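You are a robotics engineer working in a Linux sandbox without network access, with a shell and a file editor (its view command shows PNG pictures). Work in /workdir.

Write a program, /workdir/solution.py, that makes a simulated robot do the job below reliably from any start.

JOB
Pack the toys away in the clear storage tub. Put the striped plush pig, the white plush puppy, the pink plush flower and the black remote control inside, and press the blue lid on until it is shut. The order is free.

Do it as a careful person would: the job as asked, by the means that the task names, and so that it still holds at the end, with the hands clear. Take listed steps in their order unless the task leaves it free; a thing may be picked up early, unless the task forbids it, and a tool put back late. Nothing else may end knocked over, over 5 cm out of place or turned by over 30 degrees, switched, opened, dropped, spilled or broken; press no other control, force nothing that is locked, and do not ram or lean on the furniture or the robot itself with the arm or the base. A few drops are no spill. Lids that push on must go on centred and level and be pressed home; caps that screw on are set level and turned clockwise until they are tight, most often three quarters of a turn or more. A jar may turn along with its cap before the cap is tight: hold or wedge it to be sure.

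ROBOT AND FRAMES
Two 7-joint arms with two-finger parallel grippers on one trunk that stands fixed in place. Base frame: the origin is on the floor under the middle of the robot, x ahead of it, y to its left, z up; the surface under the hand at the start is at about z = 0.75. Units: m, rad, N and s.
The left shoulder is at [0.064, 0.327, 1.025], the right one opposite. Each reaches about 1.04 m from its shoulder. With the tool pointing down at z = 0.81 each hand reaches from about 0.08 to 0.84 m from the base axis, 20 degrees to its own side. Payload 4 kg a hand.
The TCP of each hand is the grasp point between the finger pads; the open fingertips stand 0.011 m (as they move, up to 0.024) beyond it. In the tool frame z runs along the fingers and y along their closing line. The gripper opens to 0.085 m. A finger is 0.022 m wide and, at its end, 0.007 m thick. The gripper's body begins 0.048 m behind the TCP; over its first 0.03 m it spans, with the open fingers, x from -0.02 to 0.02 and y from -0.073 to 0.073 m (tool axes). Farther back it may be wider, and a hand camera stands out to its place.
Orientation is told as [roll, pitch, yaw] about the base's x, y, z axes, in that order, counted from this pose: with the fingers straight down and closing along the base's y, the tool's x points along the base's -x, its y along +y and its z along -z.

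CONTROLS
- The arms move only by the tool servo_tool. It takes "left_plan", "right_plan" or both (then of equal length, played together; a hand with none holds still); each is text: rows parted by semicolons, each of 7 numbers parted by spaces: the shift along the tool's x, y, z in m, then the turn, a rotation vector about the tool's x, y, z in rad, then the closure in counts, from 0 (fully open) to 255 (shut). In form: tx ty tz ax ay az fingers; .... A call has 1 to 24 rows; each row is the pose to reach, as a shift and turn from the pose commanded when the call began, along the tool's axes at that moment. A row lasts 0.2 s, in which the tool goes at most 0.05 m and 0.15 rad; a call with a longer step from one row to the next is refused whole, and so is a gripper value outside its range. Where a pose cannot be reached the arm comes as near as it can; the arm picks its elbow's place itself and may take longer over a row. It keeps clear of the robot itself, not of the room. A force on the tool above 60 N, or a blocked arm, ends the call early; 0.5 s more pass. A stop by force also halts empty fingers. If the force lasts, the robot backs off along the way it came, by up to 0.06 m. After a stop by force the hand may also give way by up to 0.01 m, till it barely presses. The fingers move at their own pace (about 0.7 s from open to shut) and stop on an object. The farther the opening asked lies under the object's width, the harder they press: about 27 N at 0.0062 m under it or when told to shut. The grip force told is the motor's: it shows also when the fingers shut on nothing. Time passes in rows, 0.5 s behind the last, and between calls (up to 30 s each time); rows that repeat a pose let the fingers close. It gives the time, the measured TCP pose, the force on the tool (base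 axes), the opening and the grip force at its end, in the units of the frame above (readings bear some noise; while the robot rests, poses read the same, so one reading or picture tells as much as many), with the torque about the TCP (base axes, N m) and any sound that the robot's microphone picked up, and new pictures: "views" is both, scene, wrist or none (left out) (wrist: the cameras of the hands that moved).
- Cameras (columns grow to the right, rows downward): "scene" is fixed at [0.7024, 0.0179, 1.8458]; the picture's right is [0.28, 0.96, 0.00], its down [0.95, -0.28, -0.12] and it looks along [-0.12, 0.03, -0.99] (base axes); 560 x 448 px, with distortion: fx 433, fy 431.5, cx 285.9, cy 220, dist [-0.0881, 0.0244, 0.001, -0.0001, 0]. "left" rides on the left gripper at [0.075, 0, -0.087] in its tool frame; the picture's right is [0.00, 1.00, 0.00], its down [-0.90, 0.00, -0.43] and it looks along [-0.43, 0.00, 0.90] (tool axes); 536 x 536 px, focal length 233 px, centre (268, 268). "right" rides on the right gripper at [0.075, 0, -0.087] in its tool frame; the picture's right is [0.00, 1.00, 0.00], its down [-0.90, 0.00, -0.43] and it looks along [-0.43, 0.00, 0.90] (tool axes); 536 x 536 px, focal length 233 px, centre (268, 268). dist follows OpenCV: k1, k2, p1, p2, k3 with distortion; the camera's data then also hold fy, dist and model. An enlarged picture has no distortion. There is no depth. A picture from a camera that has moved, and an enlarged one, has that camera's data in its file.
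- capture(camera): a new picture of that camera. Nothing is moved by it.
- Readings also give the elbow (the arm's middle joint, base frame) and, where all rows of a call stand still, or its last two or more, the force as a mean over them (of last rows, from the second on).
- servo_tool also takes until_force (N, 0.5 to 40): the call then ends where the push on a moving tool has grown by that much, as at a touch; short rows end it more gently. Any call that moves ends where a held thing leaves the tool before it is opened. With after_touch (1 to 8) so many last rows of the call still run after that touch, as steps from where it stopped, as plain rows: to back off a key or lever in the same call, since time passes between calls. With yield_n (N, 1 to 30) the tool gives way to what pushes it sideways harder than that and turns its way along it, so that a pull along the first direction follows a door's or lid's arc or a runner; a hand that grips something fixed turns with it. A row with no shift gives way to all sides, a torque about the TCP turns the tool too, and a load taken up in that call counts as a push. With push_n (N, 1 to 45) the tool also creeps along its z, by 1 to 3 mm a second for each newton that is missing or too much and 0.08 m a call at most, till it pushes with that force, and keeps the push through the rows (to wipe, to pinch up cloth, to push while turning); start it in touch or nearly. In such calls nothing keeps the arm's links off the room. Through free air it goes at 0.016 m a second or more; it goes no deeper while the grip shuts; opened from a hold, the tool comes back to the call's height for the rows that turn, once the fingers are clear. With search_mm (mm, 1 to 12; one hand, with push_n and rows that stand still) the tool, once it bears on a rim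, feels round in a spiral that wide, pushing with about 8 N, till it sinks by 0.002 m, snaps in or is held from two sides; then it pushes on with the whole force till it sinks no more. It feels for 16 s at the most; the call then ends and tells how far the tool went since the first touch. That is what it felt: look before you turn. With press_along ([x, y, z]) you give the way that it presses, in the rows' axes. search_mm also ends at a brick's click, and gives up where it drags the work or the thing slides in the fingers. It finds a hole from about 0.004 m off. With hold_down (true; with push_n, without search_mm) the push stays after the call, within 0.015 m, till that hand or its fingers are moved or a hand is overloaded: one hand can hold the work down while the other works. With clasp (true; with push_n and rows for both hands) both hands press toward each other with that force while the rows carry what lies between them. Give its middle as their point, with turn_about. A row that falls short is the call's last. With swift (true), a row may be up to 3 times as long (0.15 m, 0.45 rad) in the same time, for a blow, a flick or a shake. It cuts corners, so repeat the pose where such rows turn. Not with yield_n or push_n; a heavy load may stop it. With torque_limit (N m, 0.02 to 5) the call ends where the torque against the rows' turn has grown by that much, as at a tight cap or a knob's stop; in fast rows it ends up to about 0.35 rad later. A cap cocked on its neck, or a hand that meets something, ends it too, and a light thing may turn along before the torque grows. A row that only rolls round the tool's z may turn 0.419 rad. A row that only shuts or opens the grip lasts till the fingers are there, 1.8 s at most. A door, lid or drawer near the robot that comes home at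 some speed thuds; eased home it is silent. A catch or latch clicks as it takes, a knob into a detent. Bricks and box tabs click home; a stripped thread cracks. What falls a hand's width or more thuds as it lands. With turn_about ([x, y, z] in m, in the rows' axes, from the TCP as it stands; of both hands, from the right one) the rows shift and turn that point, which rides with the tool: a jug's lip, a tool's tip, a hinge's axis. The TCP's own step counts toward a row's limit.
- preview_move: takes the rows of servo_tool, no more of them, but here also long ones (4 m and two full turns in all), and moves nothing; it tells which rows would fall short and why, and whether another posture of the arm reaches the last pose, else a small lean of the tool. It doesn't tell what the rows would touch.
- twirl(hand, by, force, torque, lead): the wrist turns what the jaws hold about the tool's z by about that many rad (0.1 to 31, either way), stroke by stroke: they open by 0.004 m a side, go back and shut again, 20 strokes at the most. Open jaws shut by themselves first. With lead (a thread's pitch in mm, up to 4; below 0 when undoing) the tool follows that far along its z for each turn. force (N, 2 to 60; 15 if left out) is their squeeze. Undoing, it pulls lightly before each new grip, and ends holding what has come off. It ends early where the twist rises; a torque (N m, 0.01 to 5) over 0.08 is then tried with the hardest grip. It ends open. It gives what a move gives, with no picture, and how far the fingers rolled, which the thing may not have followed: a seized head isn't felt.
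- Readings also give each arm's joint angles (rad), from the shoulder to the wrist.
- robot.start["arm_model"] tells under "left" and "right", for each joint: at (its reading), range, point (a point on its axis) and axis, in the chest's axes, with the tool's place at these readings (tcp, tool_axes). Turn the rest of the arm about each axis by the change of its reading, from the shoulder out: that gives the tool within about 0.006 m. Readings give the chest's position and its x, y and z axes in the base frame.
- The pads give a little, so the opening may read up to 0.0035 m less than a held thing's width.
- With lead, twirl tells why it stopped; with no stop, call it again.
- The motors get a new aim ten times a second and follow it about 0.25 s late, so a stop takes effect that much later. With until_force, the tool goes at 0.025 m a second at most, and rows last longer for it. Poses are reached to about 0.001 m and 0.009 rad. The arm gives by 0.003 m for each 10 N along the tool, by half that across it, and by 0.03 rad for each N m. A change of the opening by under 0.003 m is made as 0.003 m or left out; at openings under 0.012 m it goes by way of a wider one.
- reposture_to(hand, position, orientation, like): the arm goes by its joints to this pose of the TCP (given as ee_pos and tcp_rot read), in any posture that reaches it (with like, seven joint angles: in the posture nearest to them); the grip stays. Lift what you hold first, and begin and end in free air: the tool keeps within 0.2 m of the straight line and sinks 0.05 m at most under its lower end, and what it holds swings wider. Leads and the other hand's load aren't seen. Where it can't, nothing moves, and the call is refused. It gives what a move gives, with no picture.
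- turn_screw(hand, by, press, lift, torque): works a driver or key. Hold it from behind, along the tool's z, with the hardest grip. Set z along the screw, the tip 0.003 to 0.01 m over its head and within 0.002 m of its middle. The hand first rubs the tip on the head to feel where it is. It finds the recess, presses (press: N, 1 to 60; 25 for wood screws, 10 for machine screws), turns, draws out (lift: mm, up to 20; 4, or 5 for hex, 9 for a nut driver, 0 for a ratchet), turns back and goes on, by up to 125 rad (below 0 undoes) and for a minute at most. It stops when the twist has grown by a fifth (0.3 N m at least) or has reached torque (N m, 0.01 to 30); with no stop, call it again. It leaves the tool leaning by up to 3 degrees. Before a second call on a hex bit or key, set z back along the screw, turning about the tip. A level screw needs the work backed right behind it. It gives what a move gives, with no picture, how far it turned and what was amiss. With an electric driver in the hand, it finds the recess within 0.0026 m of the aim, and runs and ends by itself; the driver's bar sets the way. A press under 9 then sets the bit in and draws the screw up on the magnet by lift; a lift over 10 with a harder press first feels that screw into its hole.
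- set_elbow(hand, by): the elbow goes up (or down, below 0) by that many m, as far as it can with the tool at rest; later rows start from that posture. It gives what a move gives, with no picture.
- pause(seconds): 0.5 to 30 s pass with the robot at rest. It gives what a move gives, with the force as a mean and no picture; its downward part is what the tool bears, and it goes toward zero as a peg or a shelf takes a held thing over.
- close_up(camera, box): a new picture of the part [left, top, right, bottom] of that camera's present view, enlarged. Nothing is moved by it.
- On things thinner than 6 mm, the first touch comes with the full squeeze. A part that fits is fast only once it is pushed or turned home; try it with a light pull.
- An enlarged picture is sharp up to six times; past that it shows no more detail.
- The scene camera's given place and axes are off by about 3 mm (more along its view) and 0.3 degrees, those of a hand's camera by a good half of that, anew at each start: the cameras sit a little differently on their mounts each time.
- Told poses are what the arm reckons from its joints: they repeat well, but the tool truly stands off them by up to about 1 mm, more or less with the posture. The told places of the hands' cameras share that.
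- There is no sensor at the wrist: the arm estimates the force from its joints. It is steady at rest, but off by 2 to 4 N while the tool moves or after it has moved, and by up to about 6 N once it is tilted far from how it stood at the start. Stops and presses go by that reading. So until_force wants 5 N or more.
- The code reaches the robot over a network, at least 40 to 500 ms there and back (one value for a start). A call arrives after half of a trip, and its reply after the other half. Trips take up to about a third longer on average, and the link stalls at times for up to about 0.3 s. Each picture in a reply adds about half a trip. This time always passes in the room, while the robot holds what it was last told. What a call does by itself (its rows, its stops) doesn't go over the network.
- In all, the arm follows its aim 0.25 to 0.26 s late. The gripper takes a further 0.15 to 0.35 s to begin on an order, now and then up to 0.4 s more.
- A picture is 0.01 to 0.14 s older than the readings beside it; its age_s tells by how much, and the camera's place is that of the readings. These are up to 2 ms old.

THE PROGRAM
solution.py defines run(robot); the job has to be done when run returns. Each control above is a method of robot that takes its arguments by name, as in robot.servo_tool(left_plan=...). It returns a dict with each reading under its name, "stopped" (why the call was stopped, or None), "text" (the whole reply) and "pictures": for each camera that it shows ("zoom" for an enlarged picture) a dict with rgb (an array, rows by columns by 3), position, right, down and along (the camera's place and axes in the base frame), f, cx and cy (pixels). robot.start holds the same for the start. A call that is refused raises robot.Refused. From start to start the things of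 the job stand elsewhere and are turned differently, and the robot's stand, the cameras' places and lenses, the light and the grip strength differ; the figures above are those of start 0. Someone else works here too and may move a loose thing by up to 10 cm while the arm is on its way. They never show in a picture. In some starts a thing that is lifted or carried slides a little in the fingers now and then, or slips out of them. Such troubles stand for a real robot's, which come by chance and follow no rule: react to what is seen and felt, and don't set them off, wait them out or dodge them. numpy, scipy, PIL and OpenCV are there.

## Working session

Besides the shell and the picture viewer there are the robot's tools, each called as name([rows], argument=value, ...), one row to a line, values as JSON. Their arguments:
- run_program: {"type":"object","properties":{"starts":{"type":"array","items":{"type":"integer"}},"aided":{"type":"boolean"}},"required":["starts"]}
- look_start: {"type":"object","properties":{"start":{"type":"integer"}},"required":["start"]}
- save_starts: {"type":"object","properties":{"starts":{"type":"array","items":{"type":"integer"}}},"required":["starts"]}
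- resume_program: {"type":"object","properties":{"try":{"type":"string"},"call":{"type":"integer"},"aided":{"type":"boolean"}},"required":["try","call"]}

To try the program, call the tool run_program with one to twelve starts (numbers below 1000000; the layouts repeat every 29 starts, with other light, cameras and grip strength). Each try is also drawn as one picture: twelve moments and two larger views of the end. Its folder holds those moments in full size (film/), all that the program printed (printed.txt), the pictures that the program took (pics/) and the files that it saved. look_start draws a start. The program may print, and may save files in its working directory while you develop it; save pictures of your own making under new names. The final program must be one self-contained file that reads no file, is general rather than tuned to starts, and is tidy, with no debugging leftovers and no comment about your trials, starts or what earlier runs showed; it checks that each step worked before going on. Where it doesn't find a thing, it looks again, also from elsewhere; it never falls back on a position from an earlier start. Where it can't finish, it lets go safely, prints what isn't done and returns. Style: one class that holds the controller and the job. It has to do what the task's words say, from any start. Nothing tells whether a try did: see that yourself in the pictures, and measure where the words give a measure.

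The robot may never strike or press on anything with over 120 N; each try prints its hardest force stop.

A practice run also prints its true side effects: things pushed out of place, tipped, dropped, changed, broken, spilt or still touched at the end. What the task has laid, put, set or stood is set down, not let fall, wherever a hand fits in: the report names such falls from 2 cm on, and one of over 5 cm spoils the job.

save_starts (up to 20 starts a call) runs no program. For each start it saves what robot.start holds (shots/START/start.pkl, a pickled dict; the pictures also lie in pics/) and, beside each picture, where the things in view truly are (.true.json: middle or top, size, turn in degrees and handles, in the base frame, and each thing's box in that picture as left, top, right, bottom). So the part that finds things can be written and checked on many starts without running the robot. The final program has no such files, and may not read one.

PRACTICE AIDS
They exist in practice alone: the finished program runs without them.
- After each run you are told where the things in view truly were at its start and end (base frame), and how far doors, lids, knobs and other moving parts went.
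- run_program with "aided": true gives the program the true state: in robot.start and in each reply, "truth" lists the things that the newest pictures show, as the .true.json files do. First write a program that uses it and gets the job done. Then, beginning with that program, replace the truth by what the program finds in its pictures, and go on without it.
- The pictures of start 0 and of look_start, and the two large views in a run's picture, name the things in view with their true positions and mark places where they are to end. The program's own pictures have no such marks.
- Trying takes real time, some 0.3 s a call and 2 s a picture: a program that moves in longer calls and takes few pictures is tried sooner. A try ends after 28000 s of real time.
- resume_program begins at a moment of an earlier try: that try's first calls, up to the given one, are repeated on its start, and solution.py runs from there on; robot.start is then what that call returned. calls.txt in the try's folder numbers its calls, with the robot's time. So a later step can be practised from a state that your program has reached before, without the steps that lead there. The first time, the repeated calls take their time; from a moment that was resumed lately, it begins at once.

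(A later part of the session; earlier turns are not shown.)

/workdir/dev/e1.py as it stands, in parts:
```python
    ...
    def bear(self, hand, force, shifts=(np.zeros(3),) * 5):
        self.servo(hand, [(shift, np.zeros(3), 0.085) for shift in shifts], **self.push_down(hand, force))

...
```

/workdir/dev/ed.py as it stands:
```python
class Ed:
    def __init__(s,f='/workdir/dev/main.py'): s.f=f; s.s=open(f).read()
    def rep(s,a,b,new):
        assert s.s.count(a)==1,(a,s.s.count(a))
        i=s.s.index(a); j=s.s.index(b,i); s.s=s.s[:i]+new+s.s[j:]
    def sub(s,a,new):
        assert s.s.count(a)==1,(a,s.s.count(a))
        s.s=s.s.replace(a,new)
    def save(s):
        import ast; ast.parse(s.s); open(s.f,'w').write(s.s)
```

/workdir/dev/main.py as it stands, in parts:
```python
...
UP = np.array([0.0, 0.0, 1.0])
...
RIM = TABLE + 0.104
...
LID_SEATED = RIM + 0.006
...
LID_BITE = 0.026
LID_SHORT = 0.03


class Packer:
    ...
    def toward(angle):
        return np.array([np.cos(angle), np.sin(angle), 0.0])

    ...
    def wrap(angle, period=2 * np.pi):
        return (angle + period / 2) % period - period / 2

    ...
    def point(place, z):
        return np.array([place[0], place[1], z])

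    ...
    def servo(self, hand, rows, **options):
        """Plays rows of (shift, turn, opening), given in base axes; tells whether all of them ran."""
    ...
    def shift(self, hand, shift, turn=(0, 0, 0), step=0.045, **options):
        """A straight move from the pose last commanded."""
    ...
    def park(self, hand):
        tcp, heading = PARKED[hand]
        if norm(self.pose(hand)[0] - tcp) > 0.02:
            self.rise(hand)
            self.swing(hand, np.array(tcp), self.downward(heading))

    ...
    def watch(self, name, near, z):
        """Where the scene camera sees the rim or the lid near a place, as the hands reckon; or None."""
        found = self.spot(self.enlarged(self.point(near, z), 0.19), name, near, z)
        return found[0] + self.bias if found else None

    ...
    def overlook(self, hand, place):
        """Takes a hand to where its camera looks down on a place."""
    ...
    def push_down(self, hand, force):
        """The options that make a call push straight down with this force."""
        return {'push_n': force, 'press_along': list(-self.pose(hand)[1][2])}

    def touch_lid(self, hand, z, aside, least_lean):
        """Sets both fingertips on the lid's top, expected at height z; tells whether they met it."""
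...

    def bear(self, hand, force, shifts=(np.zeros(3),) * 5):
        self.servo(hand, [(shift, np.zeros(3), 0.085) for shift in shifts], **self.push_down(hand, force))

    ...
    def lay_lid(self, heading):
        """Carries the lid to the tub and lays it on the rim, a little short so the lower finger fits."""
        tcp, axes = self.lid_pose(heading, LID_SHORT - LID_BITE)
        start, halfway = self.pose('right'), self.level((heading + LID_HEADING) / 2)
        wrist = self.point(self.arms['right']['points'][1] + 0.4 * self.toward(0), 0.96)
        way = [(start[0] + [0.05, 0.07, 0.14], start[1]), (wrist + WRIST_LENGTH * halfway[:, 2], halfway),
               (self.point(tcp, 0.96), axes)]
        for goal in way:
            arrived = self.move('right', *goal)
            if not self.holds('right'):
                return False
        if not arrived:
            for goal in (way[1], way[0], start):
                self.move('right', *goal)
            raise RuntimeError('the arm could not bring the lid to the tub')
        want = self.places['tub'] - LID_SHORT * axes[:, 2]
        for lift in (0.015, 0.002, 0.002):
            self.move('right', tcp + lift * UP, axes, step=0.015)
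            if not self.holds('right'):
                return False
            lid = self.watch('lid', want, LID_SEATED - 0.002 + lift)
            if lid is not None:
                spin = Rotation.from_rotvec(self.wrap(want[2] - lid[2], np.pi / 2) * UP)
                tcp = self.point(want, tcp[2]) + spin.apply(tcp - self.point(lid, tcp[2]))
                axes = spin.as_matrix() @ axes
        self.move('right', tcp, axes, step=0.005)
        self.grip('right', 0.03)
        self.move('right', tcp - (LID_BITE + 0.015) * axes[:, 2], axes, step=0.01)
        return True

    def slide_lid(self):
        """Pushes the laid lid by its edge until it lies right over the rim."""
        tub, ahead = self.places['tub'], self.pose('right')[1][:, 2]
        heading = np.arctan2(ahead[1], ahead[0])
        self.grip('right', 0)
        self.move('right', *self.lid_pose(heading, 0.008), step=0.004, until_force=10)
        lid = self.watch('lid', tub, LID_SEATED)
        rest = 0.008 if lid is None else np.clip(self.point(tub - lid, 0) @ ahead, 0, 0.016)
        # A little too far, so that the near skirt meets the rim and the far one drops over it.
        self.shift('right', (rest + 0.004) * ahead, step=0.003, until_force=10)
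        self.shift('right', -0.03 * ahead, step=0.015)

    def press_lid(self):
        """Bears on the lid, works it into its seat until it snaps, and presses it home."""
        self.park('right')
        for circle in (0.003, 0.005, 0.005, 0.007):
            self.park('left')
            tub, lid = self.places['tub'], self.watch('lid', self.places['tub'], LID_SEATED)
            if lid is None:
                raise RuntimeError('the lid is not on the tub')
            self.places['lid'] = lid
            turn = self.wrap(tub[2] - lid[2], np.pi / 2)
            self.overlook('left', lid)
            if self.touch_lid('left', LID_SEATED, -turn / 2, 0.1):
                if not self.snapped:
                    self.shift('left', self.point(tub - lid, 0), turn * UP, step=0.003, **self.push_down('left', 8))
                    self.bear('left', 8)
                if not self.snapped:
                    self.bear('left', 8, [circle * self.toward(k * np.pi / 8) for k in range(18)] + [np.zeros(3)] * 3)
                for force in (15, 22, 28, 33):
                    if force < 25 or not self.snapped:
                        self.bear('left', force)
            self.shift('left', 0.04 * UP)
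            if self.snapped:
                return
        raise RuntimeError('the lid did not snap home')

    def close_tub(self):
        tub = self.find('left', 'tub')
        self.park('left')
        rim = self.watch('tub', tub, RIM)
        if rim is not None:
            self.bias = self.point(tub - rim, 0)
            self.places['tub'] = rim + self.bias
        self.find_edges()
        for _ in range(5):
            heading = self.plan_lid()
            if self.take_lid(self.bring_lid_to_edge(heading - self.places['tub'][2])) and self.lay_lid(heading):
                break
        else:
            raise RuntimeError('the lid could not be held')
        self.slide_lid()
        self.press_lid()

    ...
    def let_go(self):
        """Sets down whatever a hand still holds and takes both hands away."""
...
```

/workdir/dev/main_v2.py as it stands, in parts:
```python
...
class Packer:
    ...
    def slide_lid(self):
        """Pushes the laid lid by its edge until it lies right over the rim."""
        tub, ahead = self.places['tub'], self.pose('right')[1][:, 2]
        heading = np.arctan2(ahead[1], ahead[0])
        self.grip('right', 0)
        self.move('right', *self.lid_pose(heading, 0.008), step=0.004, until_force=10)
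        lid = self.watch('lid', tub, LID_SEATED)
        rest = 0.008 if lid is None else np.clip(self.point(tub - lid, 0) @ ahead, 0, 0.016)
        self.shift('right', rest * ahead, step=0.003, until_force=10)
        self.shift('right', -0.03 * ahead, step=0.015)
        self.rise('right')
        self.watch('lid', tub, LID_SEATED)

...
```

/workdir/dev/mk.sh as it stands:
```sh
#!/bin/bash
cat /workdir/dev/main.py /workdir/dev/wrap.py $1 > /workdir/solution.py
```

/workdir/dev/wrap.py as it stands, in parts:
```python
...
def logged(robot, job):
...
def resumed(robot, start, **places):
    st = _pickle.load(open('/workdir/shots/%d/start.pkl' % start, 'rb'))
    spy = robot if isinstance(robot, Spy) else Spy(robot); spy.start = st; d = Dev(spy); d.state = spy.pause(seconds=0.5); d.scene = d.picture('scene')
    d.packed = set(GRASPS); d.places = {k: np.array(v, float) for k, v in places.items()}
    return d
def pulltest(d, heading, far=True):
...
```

```bash
cd /workdir; cat > dev/r1.py <<'EOF'
def show(d, tag):
    o = d.robot.T; print('    ', tag, 'lid', o.get('_lid', {}).get('centre'), o.get('_lid', {}).get('yaw'), 'tub', o.get('_tub', {}).get('centre'), o.get('_tub', {}).get('yaw'))
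def job(spy):
    d=resumed(spy,16,tub=[0.7013,0.3111,0.1476])
    t=spy.T['_tub']; d.places['tub']=np.array([*t['centre'][:2],np.radians(t['yaw'])])
    lid=d.places['lid']=d.watch('lid',d.places['tub'],RIM+0.002)
    d.overlook('left', lid)
    d.touch_lid('left', LID_SEATED, 0, 0.1); show(d,'touch')
    d.shift('left', -0.0012*UP); show(d,'load')
    prev=np.zeros(3)
    for turn,R in enumerate((0.004,0.008,0.012)):
        for q in range(2):
            pts=[R*d.toward((q*4+k+1)*np.pi/4) for k in range(4)]
            d.servo('left',[(p-prev,np.zeros(3),0.085) for p in pts]); prev=pts[-1]; show(d,'R %.3f q %d'%(R,q))
    d.shift('left',-prev); show(d,'end')
    for f in (10,22): d.bear('left',f)
    d.shift('left',0.04*UP); show(d,'up')
def run(robot):
    logged(robot,job); print(''.join(l[:150].rstrip()+'\n' for l in open('log.txt') if not any(k in l for k in ('capture','close_up','cand','trace','~'))))
EOF
dev/mk.sh /workdir/dev/r1.py
```

```text
(no output)
```

resume_program(try="041_start16", call=131, aided=true)

```text
start 16: the program ran to its end; ended at 329 s after 18 calls; force stops 0; side effects: none; picture: runs/043_start16/film.png
truly, at the start (base frame, m): remote control middle [0.505, 0.324, 0.761], turned 5.0 degrees; storage tub top [0.702, 0.309, 0.753], turned -172.0 degrees; striped plush pig middle [0.45, -0.154, 0.776]; storage tub middle [0.702, 0.309, 0.802], turned -172.0 degrees; plush puppy middle [0.79, 0.031, 0.768]; plush flower middle [0.642, -0.099, 0.768]; light button middle [0.471, 0.303, 0.764], slid to -0.0 (shut 0.0, open 0.003); drive stick middle [0.549, 0.331, 0.787], turned to -0.0 degrees (shut 0.0, open 25.0)
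truly, at the end (base frame, m): remote control middle [0.704, 0.266, 0.764], turned 4.0 degrees; striped plush pig middle [0.684, 0.26, 0.802]; storage tub middle [0.701, 0.311, 0.802], turned -172.0 degrees; plush puppy middle [0.714, 0.324, 0.8]; plush flower middle [0.691, 0.334, 0.77]; tub lid middle [0.698, 0.313, 0.854], turned -170.0 degrees; front wheels middle [0.9, 0.446, 0.781], turned to 6.0 degrees (shut 0.0, open 360.0); battery cover middle [0.9, 0.494, 0.794], turned -90.0 degrees; radio car middle [0.9, 0.498, 0.773], turned -90.0 degrees; artificial plant middle [0.633, 0.034, 0.781], turned -129.0 degrees; rear wheels middle [0.9, 0.549, 0.788], turned to 0.0 degrees (shut 0.0, open 360.0)
truly, parts that move: light button slides from 0 (shut) to 3 (open) mm: -0 at the start, -0 to -0 on the way, -0 at the end; drive stick turns from 0 (shut) to 25 (open) degrees: -0 at the start, -0 to -0 on the way, -0 at the end; front wheels turns from 0 (shut) to 360 (open) degrees: 6 at the start, 6 to 6 on the way, 6 at the end; rear wheels turns from 0 (shut) to 360 (open) degrees: 0 at the start, 0 to 0 on the way, 0 at the end
picks 0 surveys 0 stowlooks 0 drags 0 pushes 0 takes 0 stick 0 refused 0 lost 0 short 0 | 
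[1] pause {'seconds': 0.5}
    watch lid [0.7006 0.31   0.1865]  tub [ 0.702  0.31  -3.002]
[4] 304s repos l [0.5429, 0.3165, 0.9899] w 0.0612 F [-1.1, 0.0, 0.2] [-0.0 0.2 -0.0 1.9 -0.0 0.6 0.0] e1.44
[5] 307s servo l [0.7002, 0.3099, 0.9123] w 0.0853 F [-1.2, -0.8, 0.7]
[6] 309s servo l [0.6986, 0.3103, 0.8873] w 0.0853 F [-0.2, 0.7, 0.0]
[7] 312s servo l [0.6993, 0.3104, 0.8746] w 0.0853 F [-0.8, 1.4, 1.2]  ['stopped in row 8 (left hand): TOUCH']
     touch lid [0.7, 0.314, 0.857] -170.0 tub [0.702, 0.31, 0.802] -172.0
[8] 313s servo l [0.6995, 0.3102, 0.8745] w 0.0853 F [-0.6, 1.1, 3.2]
     load lid [0.7, 0.314, 0.857] -169.0 tub [0.702, 0.31, 0.802] -172.0
[9] 314s servo l [0.6962, 0.3105, 0.8743] w 0.0857 F [0.7, 1.0, 3.3]
     R 0.004 q 0 lid [0.698, 0.314, 0.857] -170.0 tub [0.701, 0.311, 0.802] -172.0
[10] 316s servo l [0.7028, 0.3098, 0.8726] w 0.0853 F [-0.4, -0.3, 0.2]
     R 0.004 q 1 lid [0.698, 0.313, 0.854] -170.0 tub [0.701, 0.311, 0.802] -172.0
[11] 318s servo l [0.6913, 0.3104, 0.8729] w 0.0853 F [-0.6, 0.0, 0.6]
     R 0.008 q 0 lid [0.698, 0.313, 0.854] -170.0 tub [0.701, 0.311, 0.802] -172.0
[12] 319s servo l [0.7067, 0.3103, 0.8729] w 0.0853 F [-0.6, -0.1, -0.2]
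     R 0.008 q 1 lid [0.698, 0.313, 0.854] -170.0 tub [0.701, 0.311, 0.802] -172.0
[13] 322s servo l [0.6873, 0.3094, 0.8717] w 0.0853 F [0.5, 0.8, -0.2]
     R 0.012 q 0 lid [0.698, 0.313, 0.854] -170.0 tub [0.701, 0.311, 0.802] -172.0
[14] 323s servo l [0.7111, 0.3098, 0.8722] w 0.0853 F [-1.2, -0.5, -0.2]
     R 0.012 q 1 lid [0.698, 0.313, 0.854] -170.0 tub [0.701, 0.311, 0.802] -172.0
[15] 324s servo l [0.6992, 0.3097, 0.872] w 0.0853 F [0.4, 0.1, -0.5]
     end lid [0.698, 0.313, 0.854] -170.0 tub [0.701, 0.311, 0.802] -172.0
[16] 326s servo l [0.7001, 0.3093, 0.8715] w 0.0857 F [-1.3, 0.0, 9.8]
    bear 10 lid [0.698, 0.313, 0.854] -170.0 tub [0.701, 0.311, 0.802] -172.0
[17] 328s servo l [0.7002, 0.3093, 0.8714] w 0.0857 F [-6.1, 0.3, 21.6]
    bear 22 lid [0.698, 0.313, 0.854] -170.0 tub [0.701, 0.311, 0.802] -172.0
[18] 329s servo l [0.6996, 0.3102, 0.8948] w 0.0853 F [0.3, -0.8, -1.1]  ['heard: snap']
     up lid [0.698, 0.313, 0.854] -170.0 tub [0.701, 0.311, 0.802] -172.0
```

```bash
cd /workdir; cat > dev/r1.py <<'EOF'
def show(d, tag):
    o = d.robot.T; print('    ', tag, 'lid', o.get('_lid', {}).get('centre'), o.get('_lid', {}).get('yaw'), 'tub', o.get('_tub', {}).get('centre'), o.get('_tub', {}).get('yaw'))
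def job(spy):
    d=resumed(spy,16,tub=[0.7013,0.3111,0.1476])
    for f in (10,15,22,22,22,28,28,35,35):
        d.bear('left',f)
        if d.snapped: break
    spy.pause(seconds=1)
    for k in range(5): d.shift('left',0.002*UP)
    d.shift('left',0.04*UP); show(d,'up')
    d.park('left'); pulltest(d,0.18)
def run(robot):
    logged(robot,job); print(''.join(l[:150].rstrip()+'\n' for l in open('log.txt') if not any(k in l for k in ('capture','close_up','cand','trace','~', 'bear',' r ['))))
EOF
dev/mk.sh /workdir/dev/r1.py; sed -n '144,150p' runs/043_start16/calls.txt | cut -c1-120
```

```text
144 321.6 s servo_tool
145 323.2 s servo_tool
146 324.3 s servo_tool
147 326.1 s servo_tool
148 328.0 s servo_tool
149 329.1 s servo_tool
```

resume_program(try="043_start16", call=146, aided=true)

```text
start 16: the program ran to its end; ended at 383 s after 30 calls; force stops 0; side effects: none; picture: runs/044_start16/film.png
truly, at the start (base frame, m): remote control middle [0.505, 0.324, 0.761], turned 5.0 degrees; storage tub top [0.702, 0.309, 0.753], turned -172.0 degrees; striped plush pig middle [0.45, -0.154, 0.776]; storage tub middle [0.702, 0.309, 0.802], turned -172.0 degrees; plush puppy middle [0.79, 0.031, 0.768]; plush flower middle [0.642, -0.099, 0.768]; light button middle [0.471, 0.303, 0.764], slid to -0.0 (shut 0.0, open 0.003); drive stick middle [0.549, 0.331, 0.787], turned to -0.0 degrees (shut 0.0, open 25.0)
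truly, at the end (base frame, m): remote control middle [0.706, 0.266, 0.764], turned 4.0 degrees; striped plush pig middle [0.685, 0.26, 0.802]; storage tub middle [0.702, 0.311, 0.802], turned -172.0 degrees; plush puppy middle [0.715, 0.324, 0.8]; plush flower middle [0.691, 0.333, 0.77]; tub lid middle [0.698, 0.313, 0.854], turned -170.0 degrees; artificial plant middle [0.633, 0.034, 0.781], turned -129.0 degrees; front wheels middle [0.9, 0.446, 0.781], turned to 6.0 degrees (shut 0.0, open 360.0); battery cover middle [0.9, 0.494, 0.794], turned -90.0 degrees; radio car middle [0.9, 0.498, 0.773], turned -90.0 degrees; rear wheels middle [0.9, 0.549, 0.788], turned to 0.0 degrees (shut 0.0, open 360.0)
truly, parts that move: light button slides from 0 (shut) to 3 (open) mm: -0 at the start, -0 to -0 on the way, -0 at the end; drive stick turns from 0 (shut) to 25 (open) degrees: -0 at the start, -0 to -0 on the way, -0 at the end; front wheels turns from 0 (shut) to 360 (open) degrees: 6 at the start, 6 to 6 on the way, 6 at the end; rear wheels turns from 0 (shut) to 360 (open) degrees: 0 at the start, 0 to 0 on the way, 0 at the end
picks 0 surveys 0 stowlooks 0 drags 0 pushes 0 takes 0 stick 0 refused 0 lost 0 short 0 | 
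[1] pause {'seconds': 0.5}
[3] 328s servo l [0.7008, 0.3094, 0.8712] w 0.0857 F [-3.0, -0.6, 10.1]
[4] 330s servo l [0.7009, 0.3094, 0.8711] w 0.0857 F [-5.3, -0.6, 15.4]
[5] 332s servo l [0.701, 0.3094, 0.8711] w 0.0857 F [-6.2, -0.1, 21.7]
[6] 334s servo l [0.7012, 0.3093, 0.8711] w 0.0857 F [-6.7, -0.1, 22.8]
[7] 335s servo l [0.7013, 0.3093, 0.8711] w 0.0857 F [-6.2, -0.1, 21.7]
[8] 337s servo l [0.7013, 0.3094, 0.8712] w 0.0857 F [-8.7, 0.1, 28.1]
[9] 339s servo l [0.7015, 0.3094, 0.8712] w 0.0857 F [-8.3, 0.1, 28.0]
[10] 341s servo l [0.7018, 0.3095, 0.8712] w 0.0857 F [-9.2, -0.3, 35.5]
[11] 343s servo l [0.702, 0.3092, 0.8713] w 0.0857 F [-8.7, -0.3, 35.3]
[12] pause {'seconds': 1}
[13] 346s servo l [0.7023, 0.3092, 0.8713] w 0.0857 F [-8.2, -0.5, 32.7]
[14] 347s servo l [0.7024, 0.3092, 0.8713] w 0.0857 F [-7.2, -0.5, 30.1]
[15] 348s servo l [0.7025, 0.3092, 0.8713] w 0.0857 F [-6.1, -0.5, 27.5]
[16] 349s servo l [0.7028, 0.3092, 0.8714] w 0.0857 F [-5.1, -0.6, 24.8]
[17] 350s servo l [0.7028, 0.3092, 0.8714] w 0.0857 F [-4.1, -0.7, 22.2]
[18] 351s servo l [0.6996, 0.3098, 0.894] w 0.0853 F [-0.8, -0.1, -1.2]  ['heard: snap']
     up lid [0.699, 0.313, 0.854] -170.0 tub [0.702, 0.311, 0.802] -172.0
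[19] 353s servo l [0.6935, 0.3106, 0.9695] w 0.0853 F [0.0, 0.6, -0.9]
[20] 357s repos l [0.2004, 0.6996, 1.1001] w 0.0853 F [0.6, 1.5, 0.2] [-1.2 0.2 0.0 1.5 -0.0 1.5 0.0] e1.44
PULL w 0.0108 lid [0.698, 0.313, 0.861] 5 tub [0.697, 0.31, 0.809] 5 LATCHED
```

```bash
cd /workdir; cat > dev/r1.py <<'EOF'
def show(d, tag):
    o = d.robot.T; print('    ', tag, 'lid', o.get('_lid', {}).get('centre'), o.get('_lid', {}).get('yaw'), 'tub', o.get('_tub', {}).get('centre'), o.get('_tub', {}).get('yaw'))
def job(spy):
    d=resumed(spy,16,tub=[0.7013,0.3111,0.1476])
    for f in (15,22,22):
        d.bear('left',f)
    for k in range(8):
        d.shift('left',[-0.0007,0,0]); show(d,'x')
        if d.snapped: break
    d.shift('left',0.04*UP); show(d,'up')
def run(robot):
    logged(robot,job); print(''.join(l[:150].rstrip()+'\n' for l in open('log.txt') if not any(k in l for k in ('capture','close_up','cand','trace','~', 'bear',' r ['))))
EOF
dev/mk.sh /workdir/dev/r1.py
```

```text
(no output)
```

resume_program(try="043_start16", call=146, aided=true)

```text
start 16: the program ran to its end; ended at 342 s after 14 calls; force stops 0; side effects: none; picture: runs/045_start16/film.png
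truly, at the start (base frame, m): remote control middle [0.505, 0.324, 0.761], turned 5.0 degrees; storage tub top [0.702, 0.309, 0.753], turned -172.0 degrees; striped plush pig middle [0.45, -0.154, 0.776]; storage tub middle [0.702, 0.309, 0.802], turned -172.0 degrees; plush puppy middle [0.79, 0.031, 0.768]; plush flower middle [0.642, -0.099, 0.768]; light button middle [0.471, 0.303, 0.764], slid to -0.0 (shut 0.0, open 0.003); drive stick middle [0.549, 0.331, 0.787], turned to -0.0 degrees (shut 0.0, open 25.0)
truly, at the end (base frame, m): remote control middle [0.699, 0.266, 0.764], turned 4.0 degrees; striped plush pig middle [0.679, 0.26, 0.802]; storage tub middle [0.696, 0.311, 0.802], turned -172.0 degrees; plush puppy middle [0.709, 0.325, 0.8]; plush flower middle [0.685, 0.334, 0.77]; tub lid middle [0.693, 0.313, 0.854], turned -170.0 degrees; front wheels middle [0.9, 0.446, 0.781], turned to 6.0 degrees (shut 0.0, open 360.0); battery cover middle [0.9, 0.494, 0.794], turned -90.0 degrees; radio car middle [0.9, 0.498, 0.773], turned -90.0 degrees; artificial plant middle [0.633, 0.034, 0.781], turned -129.0 degrees; rear wheels middle [0.9, 0.549, 0.788], turned to 0.0 degrees (shut 0.0, open 360.0)
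truly, parts that move: light button slides from 0 (shut) to 3 (open) mm: -0 at the start, -0 to -0 on the way, -0 at the end; drive stick turns from 0 (shut) to 25 (open) degrees: -0 at the start, -0 to -0 on the way, -0 at the end; front wheels turns from 0 (shut) to 360 (open) degrees: 6 at the start, 6 to 6 on the way, 6 at the end; rear wheels turns from 0 (shut) to 360 (open) degrees: 0 at the start, 0 to 0 on the way, 0 at the end
picks 0 surveys 0 stowlooks 0 drags 0 pushes 0 takes 0 stick 0 refused 0 lost 0 short 0 | 
[1] pause {'seconds': 0.5}
[3] 328s servo l [0.7007, 0.3093, 0.8712] w 0.0857 F [-3.5, 0.3, 14.0]
[4] 330s servo l [0.7009, 0.3094, 0.8711] w 0.0857 F [-6.5, 0.5, 22.0]
[5] 332s servo l [0.7012, 0.3094, 0.8711] w 0.0857 F [-6.0, 0.5, 21.8]
[6] 333s servo l [0.701, 0.3093, 0.8714] w 0.0857 F [-5.0, 0.9, 21.7]
     x lid [0.699, 0.313, 0.854] -170.0 tub [0.701, 0.311, 0.802] -172.0
[7] 334s servo l [0.701, 0.3093, 0.8714] w 0.0857 F [-2.1, 0.4, 21.2]
     x lid [0.699, 0.313, 0.854] -170.0 tub [0.701, 0.311, 0.802] -172.0
[8] 335s servo l [0.7011, 0.3093, 0.8715] w 0.0857 F [0.0, 0.6, 20.7]
     x lid [0.699, 0.313, 0.854] -170.0 tub [0.701, 0.311, 0.802] -172.0
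[9] 336s servo l [0.7011, 0.3093, 0.8715] w 0.0857 F [0.1, 0.6, 20.6]
     x lid [0.699, 0.313, 0.854] -170.0 tub [0.701, 0.311, 0.802] -172.0
[10] 337s servo l [0.701, 0.3093, 0.8715] w 0.0857 F [2.9, 0.2, 20.0]
     x lid [0.699, 0.313, 0.854] -170.0 tub [0.701, 0.311, 0.802] -172.0
[11] 338s servo l [0.701, 0.3094, 0.8715] w 0.0857 F [2.8, 0.2, 19.9]
     x lid [0.699, 0.313, 0.854] -170.0 tub [0.701, 0.311, 0.802] -172.0
[12] 339s servo l [0.7009, 0.3093, 0.8715] w 0.0857 F [4.4, 0.4, 19.5]
     x lid [0.699, 0.313, 0.854] -170.0 tub [0.701, 0.311, 0.802] -172.0
[13] 340s servo l [0.7008, 0.3093, 0.8716] w 0.0857 F [6.7, 0.0, 18.5]
     x lid [0.699, 0.313, 0.854] -170.0 tub [0.701, 0.311, 0.802] -172.0
[14] 341s servo l [0.6945, 0.3097, 0.8936] w 0.0853 F [-0.2, -0.6, 0.4]  ['heard: snap']
     up lid [0.693, 0.313, 0.854] -170.0 tub [0.696, 0.311, 0.802] -172.0
```

```bash
cd /workdir; cat > dev/e1.py <<'EOF'
import sys; sys.path.insert(0,'/workdir/dev')
from ed import Ed
e=Ed()
e.sub("""        for lift in (0.015, 0.002, 0.002):""","""        for lift in (0.02, 0.014, 0.014):""")
e.sub("""self.watch('lid', want, LID_SEATED - 0.002 + lift)""","""self.watch('lid', want, tcp[2] + lift - LID_DROOP)""")
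e.sub("""LID_SHORT = 0.03
""","""LID_SHORT = 0.03
LID_DROOP = 0.004
""")
e.sub("""        lid = self.watch('lid', tub, LID_SEATED)
""","""        lid = self.watch('lid', tub, RIM + 0.003)
""")
e.rep("    def press_lid(self):","    def close_tub(self):",'''    def press_lid(self):
        """Presses the lid home. Until it snaps, it is first worked into its seat under a light touch."""
        self.park('right')
        for widest in (0.006, 0.009, 0.012, 0.009, 0.006):
            self.park('left')
            tub, lid = self.places['tub'], self.watch('lid', self.places['tub'], RIM + 0.002)
            if lid is None:
                raise RuntimeError('the lid is not on the tub')
            self.places['lid'] = lid
            turn = self.wrap(tub[2] - lid[2], np.pi / 2)
            self.overlook('left', lid)
            if self.touch_lid('left', LID_SEATED, -turn / 2, 0.1):
                if not self.snapped:
                    self.shift('left', -0.0012 * UP)
                    self.shift('left', self.point(tub - lid, 0), turn * UP, step=0.003)
                    spiral = [widest * min(k / 15, 1, 24 - k) * self.toward(k * np.pi / 4) for k in range(1, 25)]
                    self.servo('left', [(shift, np.zeros(3), 0.085) for shift in spiral])
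                for force in (15, 22, 30):
                    self.bear('left', force)
            self.shift('left', 0.04 * UP)
            if self.snapped:
                return
        raise RuntimeError('the lid did not snap home')

''')
e.save()
EOF
python3 dev/e1.py; cat > dev/r1.py <<'EOF'
def job(spy):
    d=resumed(spy,29,tub=[0.8192,0.3116,-0.0052])
    l=d.watch('lid',d.places['tub'],LID_SEATED); d.bias=d.point(np.array([0.8184,0.3127,0])-l,0)
    d.press_lid(); d.let_go(); spy.capture(camera='left')
def run(robot):
    logged(robot,job); print(''.join(l[:150].rstrip()+'\n' for l in open('log.txt') if not any(k in l for k in ('capture','close_up','cand','trace',' r ['))))
EOF
dev/mk.sh /workdir/dev/r1.py
```

```text
(no output)
```

resume_program(try="041_start29", call=122, aided=true)

```text
start 29: the program ran to its end; ended at 273 s after 17 calls; force stops 0; side effects: none; picture: runs/046_start29/film.png
truly, at the start (base frame, m): remote control middle [0.563, 0.327, 0.761], turned -70.0 degrees; storage tub top [0.82, 0.31, 0.753], turned -90.0 degrees; striped plush pig middle [0.5, -0.104, 0.776]; storage tub middle [0.82, 0.31, 0.802], turned -90.0 degrees; plush puppy middle [0.84, 0.081, 0.768]; plush flower middle [0.692, -0.049, 0.768]; drive stick middle [0.582, 0.287, 0.787], turned to -0.0 degrees (shut 0.0, open 25.0)
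truly, at the end (base frame, m): storage tub middle [0.821, 0.31, 0.802], turned -90.0 degrees; tub lid middle [0.82, 0.312, 0.854], turned -178.0 degrees; front wheels middle [0.95, 0.496, 0.781], turned to 6.0 degrees (shut 0.0, open 360.0); cover screw middle [0.95, 0.517, 0.79], turned -90.0 degrees; battery cover middle [0.95, 0.544, 0.794], turned -90.0 degrees; artificial plant middle [0.683, 0.084, 0.781], turned -129.0 degrees; radio car middle [0.95, 0.548, 0.773], turned -90.0 degrees; rear wheels middle [0.95, 0.599, 0.788], turned to 0.0 degrees (shut 0.0, open 360.0); car power switch middle [0.953, 0.615, 0.798], slid to 0.0 (shut 0.0, open 0.006); clear pencil case lid middle [1.044, -0.015, 0.776], turned to -0.0 degrees (shut 0.0, open 115.0)
truly, parts that move: drive stick turns from 0 (shut) to 25 (open) degrees: -0 at the start, -0.1 to -0 on the way, -0 at the end; front wheels turns from 0 (shut) to 360 (open) degrees: 6 at the start, 6 to 6 on the way, 6 at the end; rear wheels turns from 0 (shut) to 360 (open) degrees: 0 at the start, 0 to 0 on the way, 0 at the end; clear pencil case lid turns from 0 (shut) to 115 (open) degrees: -0 at the start, -0 to -0 on the way, -0 at the end; blue pencil case lid turns from 0 (shut) to 115 (open) degrees: -0 at the start, -0 to -0 on the way, -0 at the end; pink box lid turns from 0 (shut) to 115 (open) degrees: -0 at the start, -0 to -0 on the way, -0 at the end; car power switch slides from 0 (shut) to 6 (open) mm: 0 at the start, 0 to 0 on the way, 0 at the end
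picks 0 surveys 0 stowlooks 0 drags 0 pushes 0 takes 0 stick 0 refused 0 lost 0 short 0 | 
[1] pause {'seconds': 0.5}
    watch lid [0.8212 0.3047 0.0464]  tub [ 0.8192  0.3116 -0.0052]
== press_lid []
    watch lid [0.8185 0.3153 0.0419]  tub [ 0.8192  0.3116 -0.0052]
[5] 252s repos l [0.661, 0.3196, 0.9899] w 0.0611 F [0.9, -1.4, 0.7] [-0.0 0.4 -0.0 1.6 0.0 0.7 0.0] e1.40
[6] 254s servo l [0.8165, 0.3153, 0.9127] w 0.0853 F [-0.3, -2.3, 0.1]
[7] 255s servo l [0.8164, 0.3147, 0.8882] w 0.0853 F [0.5, -0.9, -0.2]
[8] 258s servo l [0.8166, 0.3148, 0.8748] w 0.0853 F [1.4, 0.0, 0.8]  ['stopped in row 9 (left hand): TOUCH']
[9] 259s servo l [0.8166, 0.3144, 0.8749] w 0.0853 F [1.4, -0.1, 1.8]
[10] 260s servo l [0.8171, 0.3108, 0.8733] w 0.0853 F [1.5, -0.6, -0.4]
[11] 266s servo l [0.8167, 0.3112, 0.8734] w 0.0853 F [1.3, -0.5, -0.7]
[12] 267s servo l [0.8191, 0.3112, 0.8712] w 0.0855 F [-2.6, -0.9, 14.1]  ['heard: snap']
    bear 15 lid [0.82, 0.312, 0.854] -178.0 tub [0.822, 0.31, 0.802] -90.0
[13] 269s servo l [0.8193, 0.3111, 0.8712] w 0.0855 F [-3.5, -0.2, 21.2]
    bear 22 lid [0.82, 0.312, 0.854] -178.0 tub [0.822, 0.31, 0.802] -90.0
[14] 270s servo l [0.8196, 0.3111, 0.8711] w 0.0855 F [-8.0, -0.1, 29.5]
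    bear 30 lid [0.82, 0.312, 0.854] -178.0 tub [0.822, 0.31, 0.802] -90.0
[15] 271s servo l [0.8177, 0.3115, 0.8815] w 0.0853 F [2.2, -1.7, -0.6]
[16] 273s servo l [0.804, 0.3118, 0.9689] w 0.0853 F [0.6, -0.7, 1.5]
```

```bash
cd /workdir; cat > dev/e1.py <<'EOF'
import sys; sys.path.insert(0,'/workdir/dev')
from ed import Ed
e=Ed()
e.sub("""        # A little too far, so that the near skirt meets the rim and the far one drops over it.
        self.shift('right', (rest + 0.004) * ahead, step=0.003, until_force=10)""","""        self.shift('right', rest * ahead, step=0.003, until_force=10)""")
e.sub("""                    spiral = [widest * min(k / 15, 1, 24 - k) * self.toward(k * np.pi / 4) for k in range(1, 25)]
""","""                    spiral = [widest * np.sin(k * np.pi / 24) * self.toward(k * np.pi / 3) for k in range(1, 25)]
""")
e.sub("""                for force in (15, 22, 30):
                    self.bear('left', force)
            self.shift('left', 0.04 * UP)""","""                for force in (15, 22, 28):
                    self.bear('left', force)
            self.shift('left', 0.06 * UP)""")
e.sub("""    def bear(self, hand, force, shifts=(np.zeros(3),) * 5):
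        self.servo(hand, [(shift, np.zeros(3), 0.085) for shift in shifts], **self.push_down(hand, force))""","""    def bear(self, hand, force):
        self.servo(hand, [(np.zeros(3), np.zeros(3), 0.085)] * 5, **self.push_down(hand, force))""")
e.save()
EOF
python3 dev/e1.py; grep -l "left the tool" runs/04[01]*/log.txt; for r in runs/04[01]*/log.txt; do grep -n -B8 -A3 "left the tool" $r | grep -v "cand\|capture\|trace" | cut -c1-150 | sed "s|^|$(basename $(dirname $r)) |"; done | head -90
```

```text
runs/040_start5/log.txt
runs/040_start7/log.txt
runs/041_start14/log.txt
runs/041_start17/log.txt
040_start5 278-    plan [0.868  0.491  0.7832] head 1.47 lean 0.24 roll 0.30 gap 0.146
040_start5 279-== pick ['remote', np.False_]
040_start5 280-[124] 234s servo l [0.8501, 0.4793, 0.8344] w 0.0651 F [-0.1, 1.3, -1.5]  
040_start5 283-[126] 237s servo l [0.8686, 0.4925, 0.7877] w 0.0675 F [-1.7, 1.5, 3.5]  
040_start5 284:[127] 241s servo l [0.8704, 0.4916, 0.7925] w 0.0 F [-2.1, 2.0, 1.6]  ['stopped in row 4 (left hand): the held thing left the tool; the commanded 
040_start5 285-[128] 241s servo l [0.8701, 0.4898, 0.7929] w 0.0 F [-1.6, 1.8, -1.1]  
040_start5 286-[129] 243s servo l [0.8704, 0.4902, 0.7966] w 0.0657 F [-2.6, 1.0, 0.9]  
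040_start5 287-== approach ['remote']
040_start7 37-[14] 45s servo l [0.5994, 0.346, 0.9606] w 0.0312 F [0.8, -0.4, -0.6]  
040_start7 38-    ~ remote [0.431, 0.359, 0.973] -> [0.603, 0.344, 0.943] yaw -149.0 tilt 11 top None
040_start7 39-[15] 47s servo l [0.6094, 0.3417, 0.9] w 0.0312 F [0.1, -0.3, -2.9]  
040_start7 40-    ~ remote [0.603, 0.344, 0.943] -> [0.613, 0.339, 0.883] yaw -149.0 tilt 11 top None
040_start7 42-    lowtrc tub 0.65 [0.5887 0.3741 0.4939] err mm [-0.3  2.1] 0.3 deg
040_start7 43:[17] 50s servo l [0.61, 0.3423, 0.8333] w 0.0 F [-1.0, 0.2, 0.8]  ['stopped in row 14 (left hand): the held thing left the tool; the commanded pose
040_start7 44-    ~ remote [0.613, 0.339, 0.883] -> [0.615, 0.337, 0.764] yaw -155.0 tilt 0 top None
040_start7 45-== approach ['remote']
040_start7 46-[18] 52s servo l [0.6098, 0.3424, 0.8331] w 0.0851 F [-1.2, 0.2, 0.8]  
041_start14 26-[9] 30s servo l [0.4117, 0.2367, 0.7731] w 0.0653 F [-0.4, -2.9, 0.0]  
041_start14 27-[10] 33s servo l [0.4118, 0.2373, 0.7791] w 0.0317 F [-0.1, -1.6, -0.5]  
041_start14 28-[11] 35s servo l [0.3966, 0.2757, 0.9898] w 0.0312 F [0.3, 0.2, -2.6]  
041_start14 29-    ~ remote [0.414, 0.236, 0.761] -> [0.399, 0.27, 0.97] yaw 110.0 tilt 3 top None
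041_start14 30-== stow ['remote', np.float64(0.7791)]
041_start14 31-== find ['left', 'tub']
041_start14 32:[12] 38s repos l [0.4766, 0.3602, 0.9827] w 0.0 F [-0.2, 0.1, -1.4] [-0.2 0.1 -0.0 2.0 -0.3 0.7 0.8] e1.44 ['heard: thud', 'stopped (left hand): th
041_start14 33-    ~ remote [0.399, 0.27, 0.97] -> [0.488, 0.357, 0.761] yaw 159.0 tilt 0 top None
041_start17 26-[9] 34s servo l [0.3206, -0.0154, 0.7717] w 0.0652 F [0.4, -0.8, 0.7]  
041_start17 27-[10] 37s servo l [0.3207, -0.0153, 0.7784] w 0.0316 F [1.2, -0.4, 0.0]  
041_start17 28-[11] 39s servo l [0.3002, 0.0209, 0.9897] w 0.0312 F [0.8, -1.0, -0.9]  
041_start17 29-    ~ remote [0.322, -0.014, 0.761] -> [0.3, 0.02, 0.972] yaw 120.0 tilt 3 top None
041_start17 30-== stow ['remote', np.float64(0.7784)]
041_start17 31-== find ['left', 'tub']
041_start17 32:[12] 41s repos l [0.3568, 0.0553, 0.9902] w 0.0 F [0.2, -2.1, 0.0] [0.7 0.1 -0.0 2.0 -0.1 0.8 0.2] e1.44 ['heard: thud', 'stopped (left hand): the 
041_start17 33-    ~ remote [0.3, 0.02, 0.972] -> [0.356, 0.053, 0.761] yaw 135.0 tilt 0 top None
```

```bash
cd /workdir; for d in runs/*; do f=$d/log.txt; [ -f $f ] || f=$d/printed.txt; [ -f $f ] || continue; n=$(grep -c "left the tool" $f); [ $n -gt 0 ] && { echo "== $d $n"; grep -n -A2 "left the tool" $f | cut -c1-130 | head -6; }; done 2>/dev/null | head -70; ls runs | tr '\n' ' '
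```

```text
== runs/005_start0 1
11:right to [ 0.4202 -0.3954  0.871 ] at [ 0.4199 -0.3977  0.8331] ang err 0.010 F [1.5, -0.1, -1.3] w 0.0852 stopped in row 3 (ri
12-   TRUE {'name': 'tub lid', 'centre': [0.449, -0.345, 0.755], 'yaw': -90.0, 'tilt': 0, 'foot_top_z': [0.75, 0.761]}
13-right to [ 0.4  -0.5   0.95] at [ 0.4001 -0.5004  0.9508] ang err 0.002 F [1.3, 0.8, -0.2] w 0.0852 None t 27.2 
== runs/020_start2 1
32:left to [ 0.6223 -0.036   0.9778] at [ 0.6344 -0.0427  0.8612] ang err 0.003 F [0.5, -0.4, 2.0] w 0.0 t 62.2 ['stopped in row 4
33-swing left [ 0.22  0.42  0.11  1.63  0.21  0.83 -0.28] 0.0000 [0.216, 0.424, 0.101, 1.628, 0.206, 0.831, -0.279] [0.596, 0.3113
34-left to [0.6108 0.319  0.9   ] at [0.6114 0.3191 0.9   ] ang err 0.003 F [-1.8, 0.7, 1.4] w 0.0 t 65.9 []
== runs/022_start2 4
20:left to [ 0.6515 -0.0564  0.7769] at [ 0.652  -0.0565  0.7772] ang err 0.002 F [0.4, 0.2, -0.9] w 0.0593 t 63.2 ['stopped in ro
21-left grip 0 w 0.085 0.0 F [0.6, 0.4, -1.4]
22-left to [ 0.6515 -0.0564  0.93  ] at [ 0.651  -0.0565  0.9302] ang err 0.000 F [-0.5, 0.1, -1.2] w 0.085 t 66.9 []
--
28:left to [ 0.6558 -0.0118  0.9668] at [ 0.6645 -0.019   0.8698] ang err 0.008 F [0.7, 1.2, 0.4] w 0.0488 t 77.2 ['stopped in row
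29-W 0.05 {'name': 'plush flower', 'centre': [0.672, -0.02, 0.766], 'corners': [[0.726, -0.037, 0.764], [0.693, 0.033, 0.764], [0.
== runs/026_start0 3
183:[73] 172s servo r [0.4105, -0.3724, 0.8121] w 0.0608 F [2.8, 0.5, -1.0]  ['stopped in row 1 (right hand): the held thing left 
184-    ~ lid [0.459, -0.367, 0.755] -> [0.454, -0.368, 0.755] yaw -103.0 tilt 0 top None
185-[74] 174s servo r [0.3873, -0.3633, 0.9699] w 0.0647 F [1.4, -1.1, -1.9]  
--
208:[88] 193s servo r [0.4168, -0.3681, 0.78] w 0.0657 F [2.6, -0.4, 3.5]  ['stopped in row 2 (right hand): the held thing left th
209-[89] 194s servo r [0.4166, -0.3692, 0.8184] w 0.0657 F [1.3, -1.2, -1.0]  
== runs/027_start0 1
17:[10] 176s servo r [0.4012, -0.3862, 0.8] w 0.0852 F [0.8, 0.5, -0.8]  ['stopped in row 1 (right hand): the held thing left the 
18-    goal ([0.408, -0.389, -0.401], None) [0.72 1.26 0.09] [0.72 1.26 0.09]
19-[11] 178s servo r [0.3877, -0.3865, 0.9703] w 0.0852 F [1.6, -1.9, -1.0]  
== runs/036_start10 1
44:[17] 57s servo l [0.787, 0.2537, 0.9612] w 0.0 F [-0.8, -2.2, 2.1]  ['heard: thud', 'stopped in row 4 (left hand): the held thi
45-    ~ remote [0.649, 0.295, 0.983] -> [0.774, 0.254, 0.764] yaw 177.0 tilt 0 top None
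46-[18] 58s servo l [0.7943, 0.2476, 0.9] w 0.0 F [-0.3, 0.1, 1.0]  
== runs/036_start7 1
27:[11] 35s servo l [0.3348, 0.343, 0.9899] w 0.0 F [-0.1, 0.6, 1.2]  ['stopped in row 7 (left hand): the held thing left the tool
28-    ~ remote [0.336, 0.385, 0.761] -> [0.353, 0.457, 0.765] yaw -108.0 tilt 2 top None
29-== pick ['remote']
== runs/039_start8 2
47:[41] 286s servo r [0.47, -0.3388, 0.8131] w 0.0655 F [1.2, -0.7, -0.9] [-0.2 0.5 -0.2 2.0 0.1 0.5 0.3] e1.39 ['stopped in row 1
48-    ~ lid [0.477, -0.338, 0.755] -> [0.469, -0.337, 0.755] yaw -74.0 tilt 0 top None
49-[42] capture {'camera': 'right'} 
--
55:[48] 296s servo r [0.4737, -0.3376, 0.7806] w 0.0624 F [1.6, -0.1, -2.1] [-0.0 0.7 0.0 1.8 -0.1 0.8 -0.2] e1.34 ['stopped in ro
56-[49] 298s servo r [0.4735, -0.3383, 0.82] w 0.0655 F [0.8, 0.7, -0.6] [-0.0 0.6 0.0 1.8 -0.1 0.9 -0.2] e1.36 
== runs/040_start5 1
284:[127] 241s servo l [0.8704, 0.4916, 0.7925] w 0.0 F [-2.1, 2.0, 1.6]  ['stopped in row 4 (left hand): the held thing left the 
285-[128] 241s servo l [0.8701, 0.4898, 0.7929] w 0.0 F [-1.6, 1.8, -1.1]  
286-[129] 243s servo l [0.8704, 0.4902, 0.7966] w 0.0657 F [-2.6, 1.0, 0.9]  
== runs/040_start7 1
43:[17] 50s servo l [0.61, 0.3423, 0.8333] w 0.0 F [-1.0, 0.2, 0.8]  ['stopped in row 14 (left hand): the held thing left the tool
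44-    ~ remote [0.613, 0.339, 0.883] -> [0.615, 0.337, 0.764] yaw -155.0 tilt 0 top None
45-== approach ['remote']
== runs/041_start14 1
32:[12] 38s repos l [0.4766, 0.3602, 0.9827] w 0.0 F [-0.2, 0.1, -1.4] [-0.2 0.1 -0.0 2.0 -0.3 0.7 0.8] e1.44 ['heard: thud', 'sto
33-    ~ remote [0.399, 0.27, 0.97] -> [0.488, 0.357, 0.761] yaw 159.0 tilt 0 top None
34-[13] capture {'camera': 'left'} 
== runs/041_start17 1
32:[12] 41s repos l [0.3568, 0.0553, 0.9902] w 0.0 F [0.2, -2.1, 0.0] [0.7 0.1 -0.0 2.0 -0.1 0.8 0.2] e1.44 ['heard: thud', 'stopp
33-    ~ remote [0.3, 0.02, 0.972] -> [0.356, 0.053, 0.761] yaw 135.0 tilt 0 top None
34-[13] capture {'camera': 'left'} 
== runs/042_start16 1
32:[16] 330s servo l [0.7002, 0.3113, 0.8864] w 0.0853 F [-0.5, -1.4, 1.1]  ['heard: snap', 'stopped in row 1 (left hand): the hel
33-[17] 332s servo l [0.6927, 0.3116, 0.9698] w 0.0853 F [-0.7, -0.4, -0.6]  
34-[18] capture {'camera': 'left'} 
002_start0 003_start0 004_start0 005_start0 006_start0 007_start0 008_start0 009_start0 010_start0 011_start0 012_start0 013_start0 014_start0 015_start0 016_start0 017_start0 018_start0 019_start0 020_start2 021_start2 022_start2 026_start0 027_start0 028_start0 029_start0 030_start0 031_start0 032_start0 033_start0 034_start0 035_start1 035_start2 035_start3 035_start4 036_start10 036_start3 036_start4 036_start5 036_start6 036_start7 036_start8 036_start9 037_start8 038_start8 039_start8 040_start10 040_start11 040_start12 040_start13 040_start3 040_start5 040_start7 040_start8 041_start14 041_start15 041_start16 041_start17 041_start18 041_start19 041_start29 041_start5 042_start16 043_start16 044_start16 045_start16 046_start29 
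```

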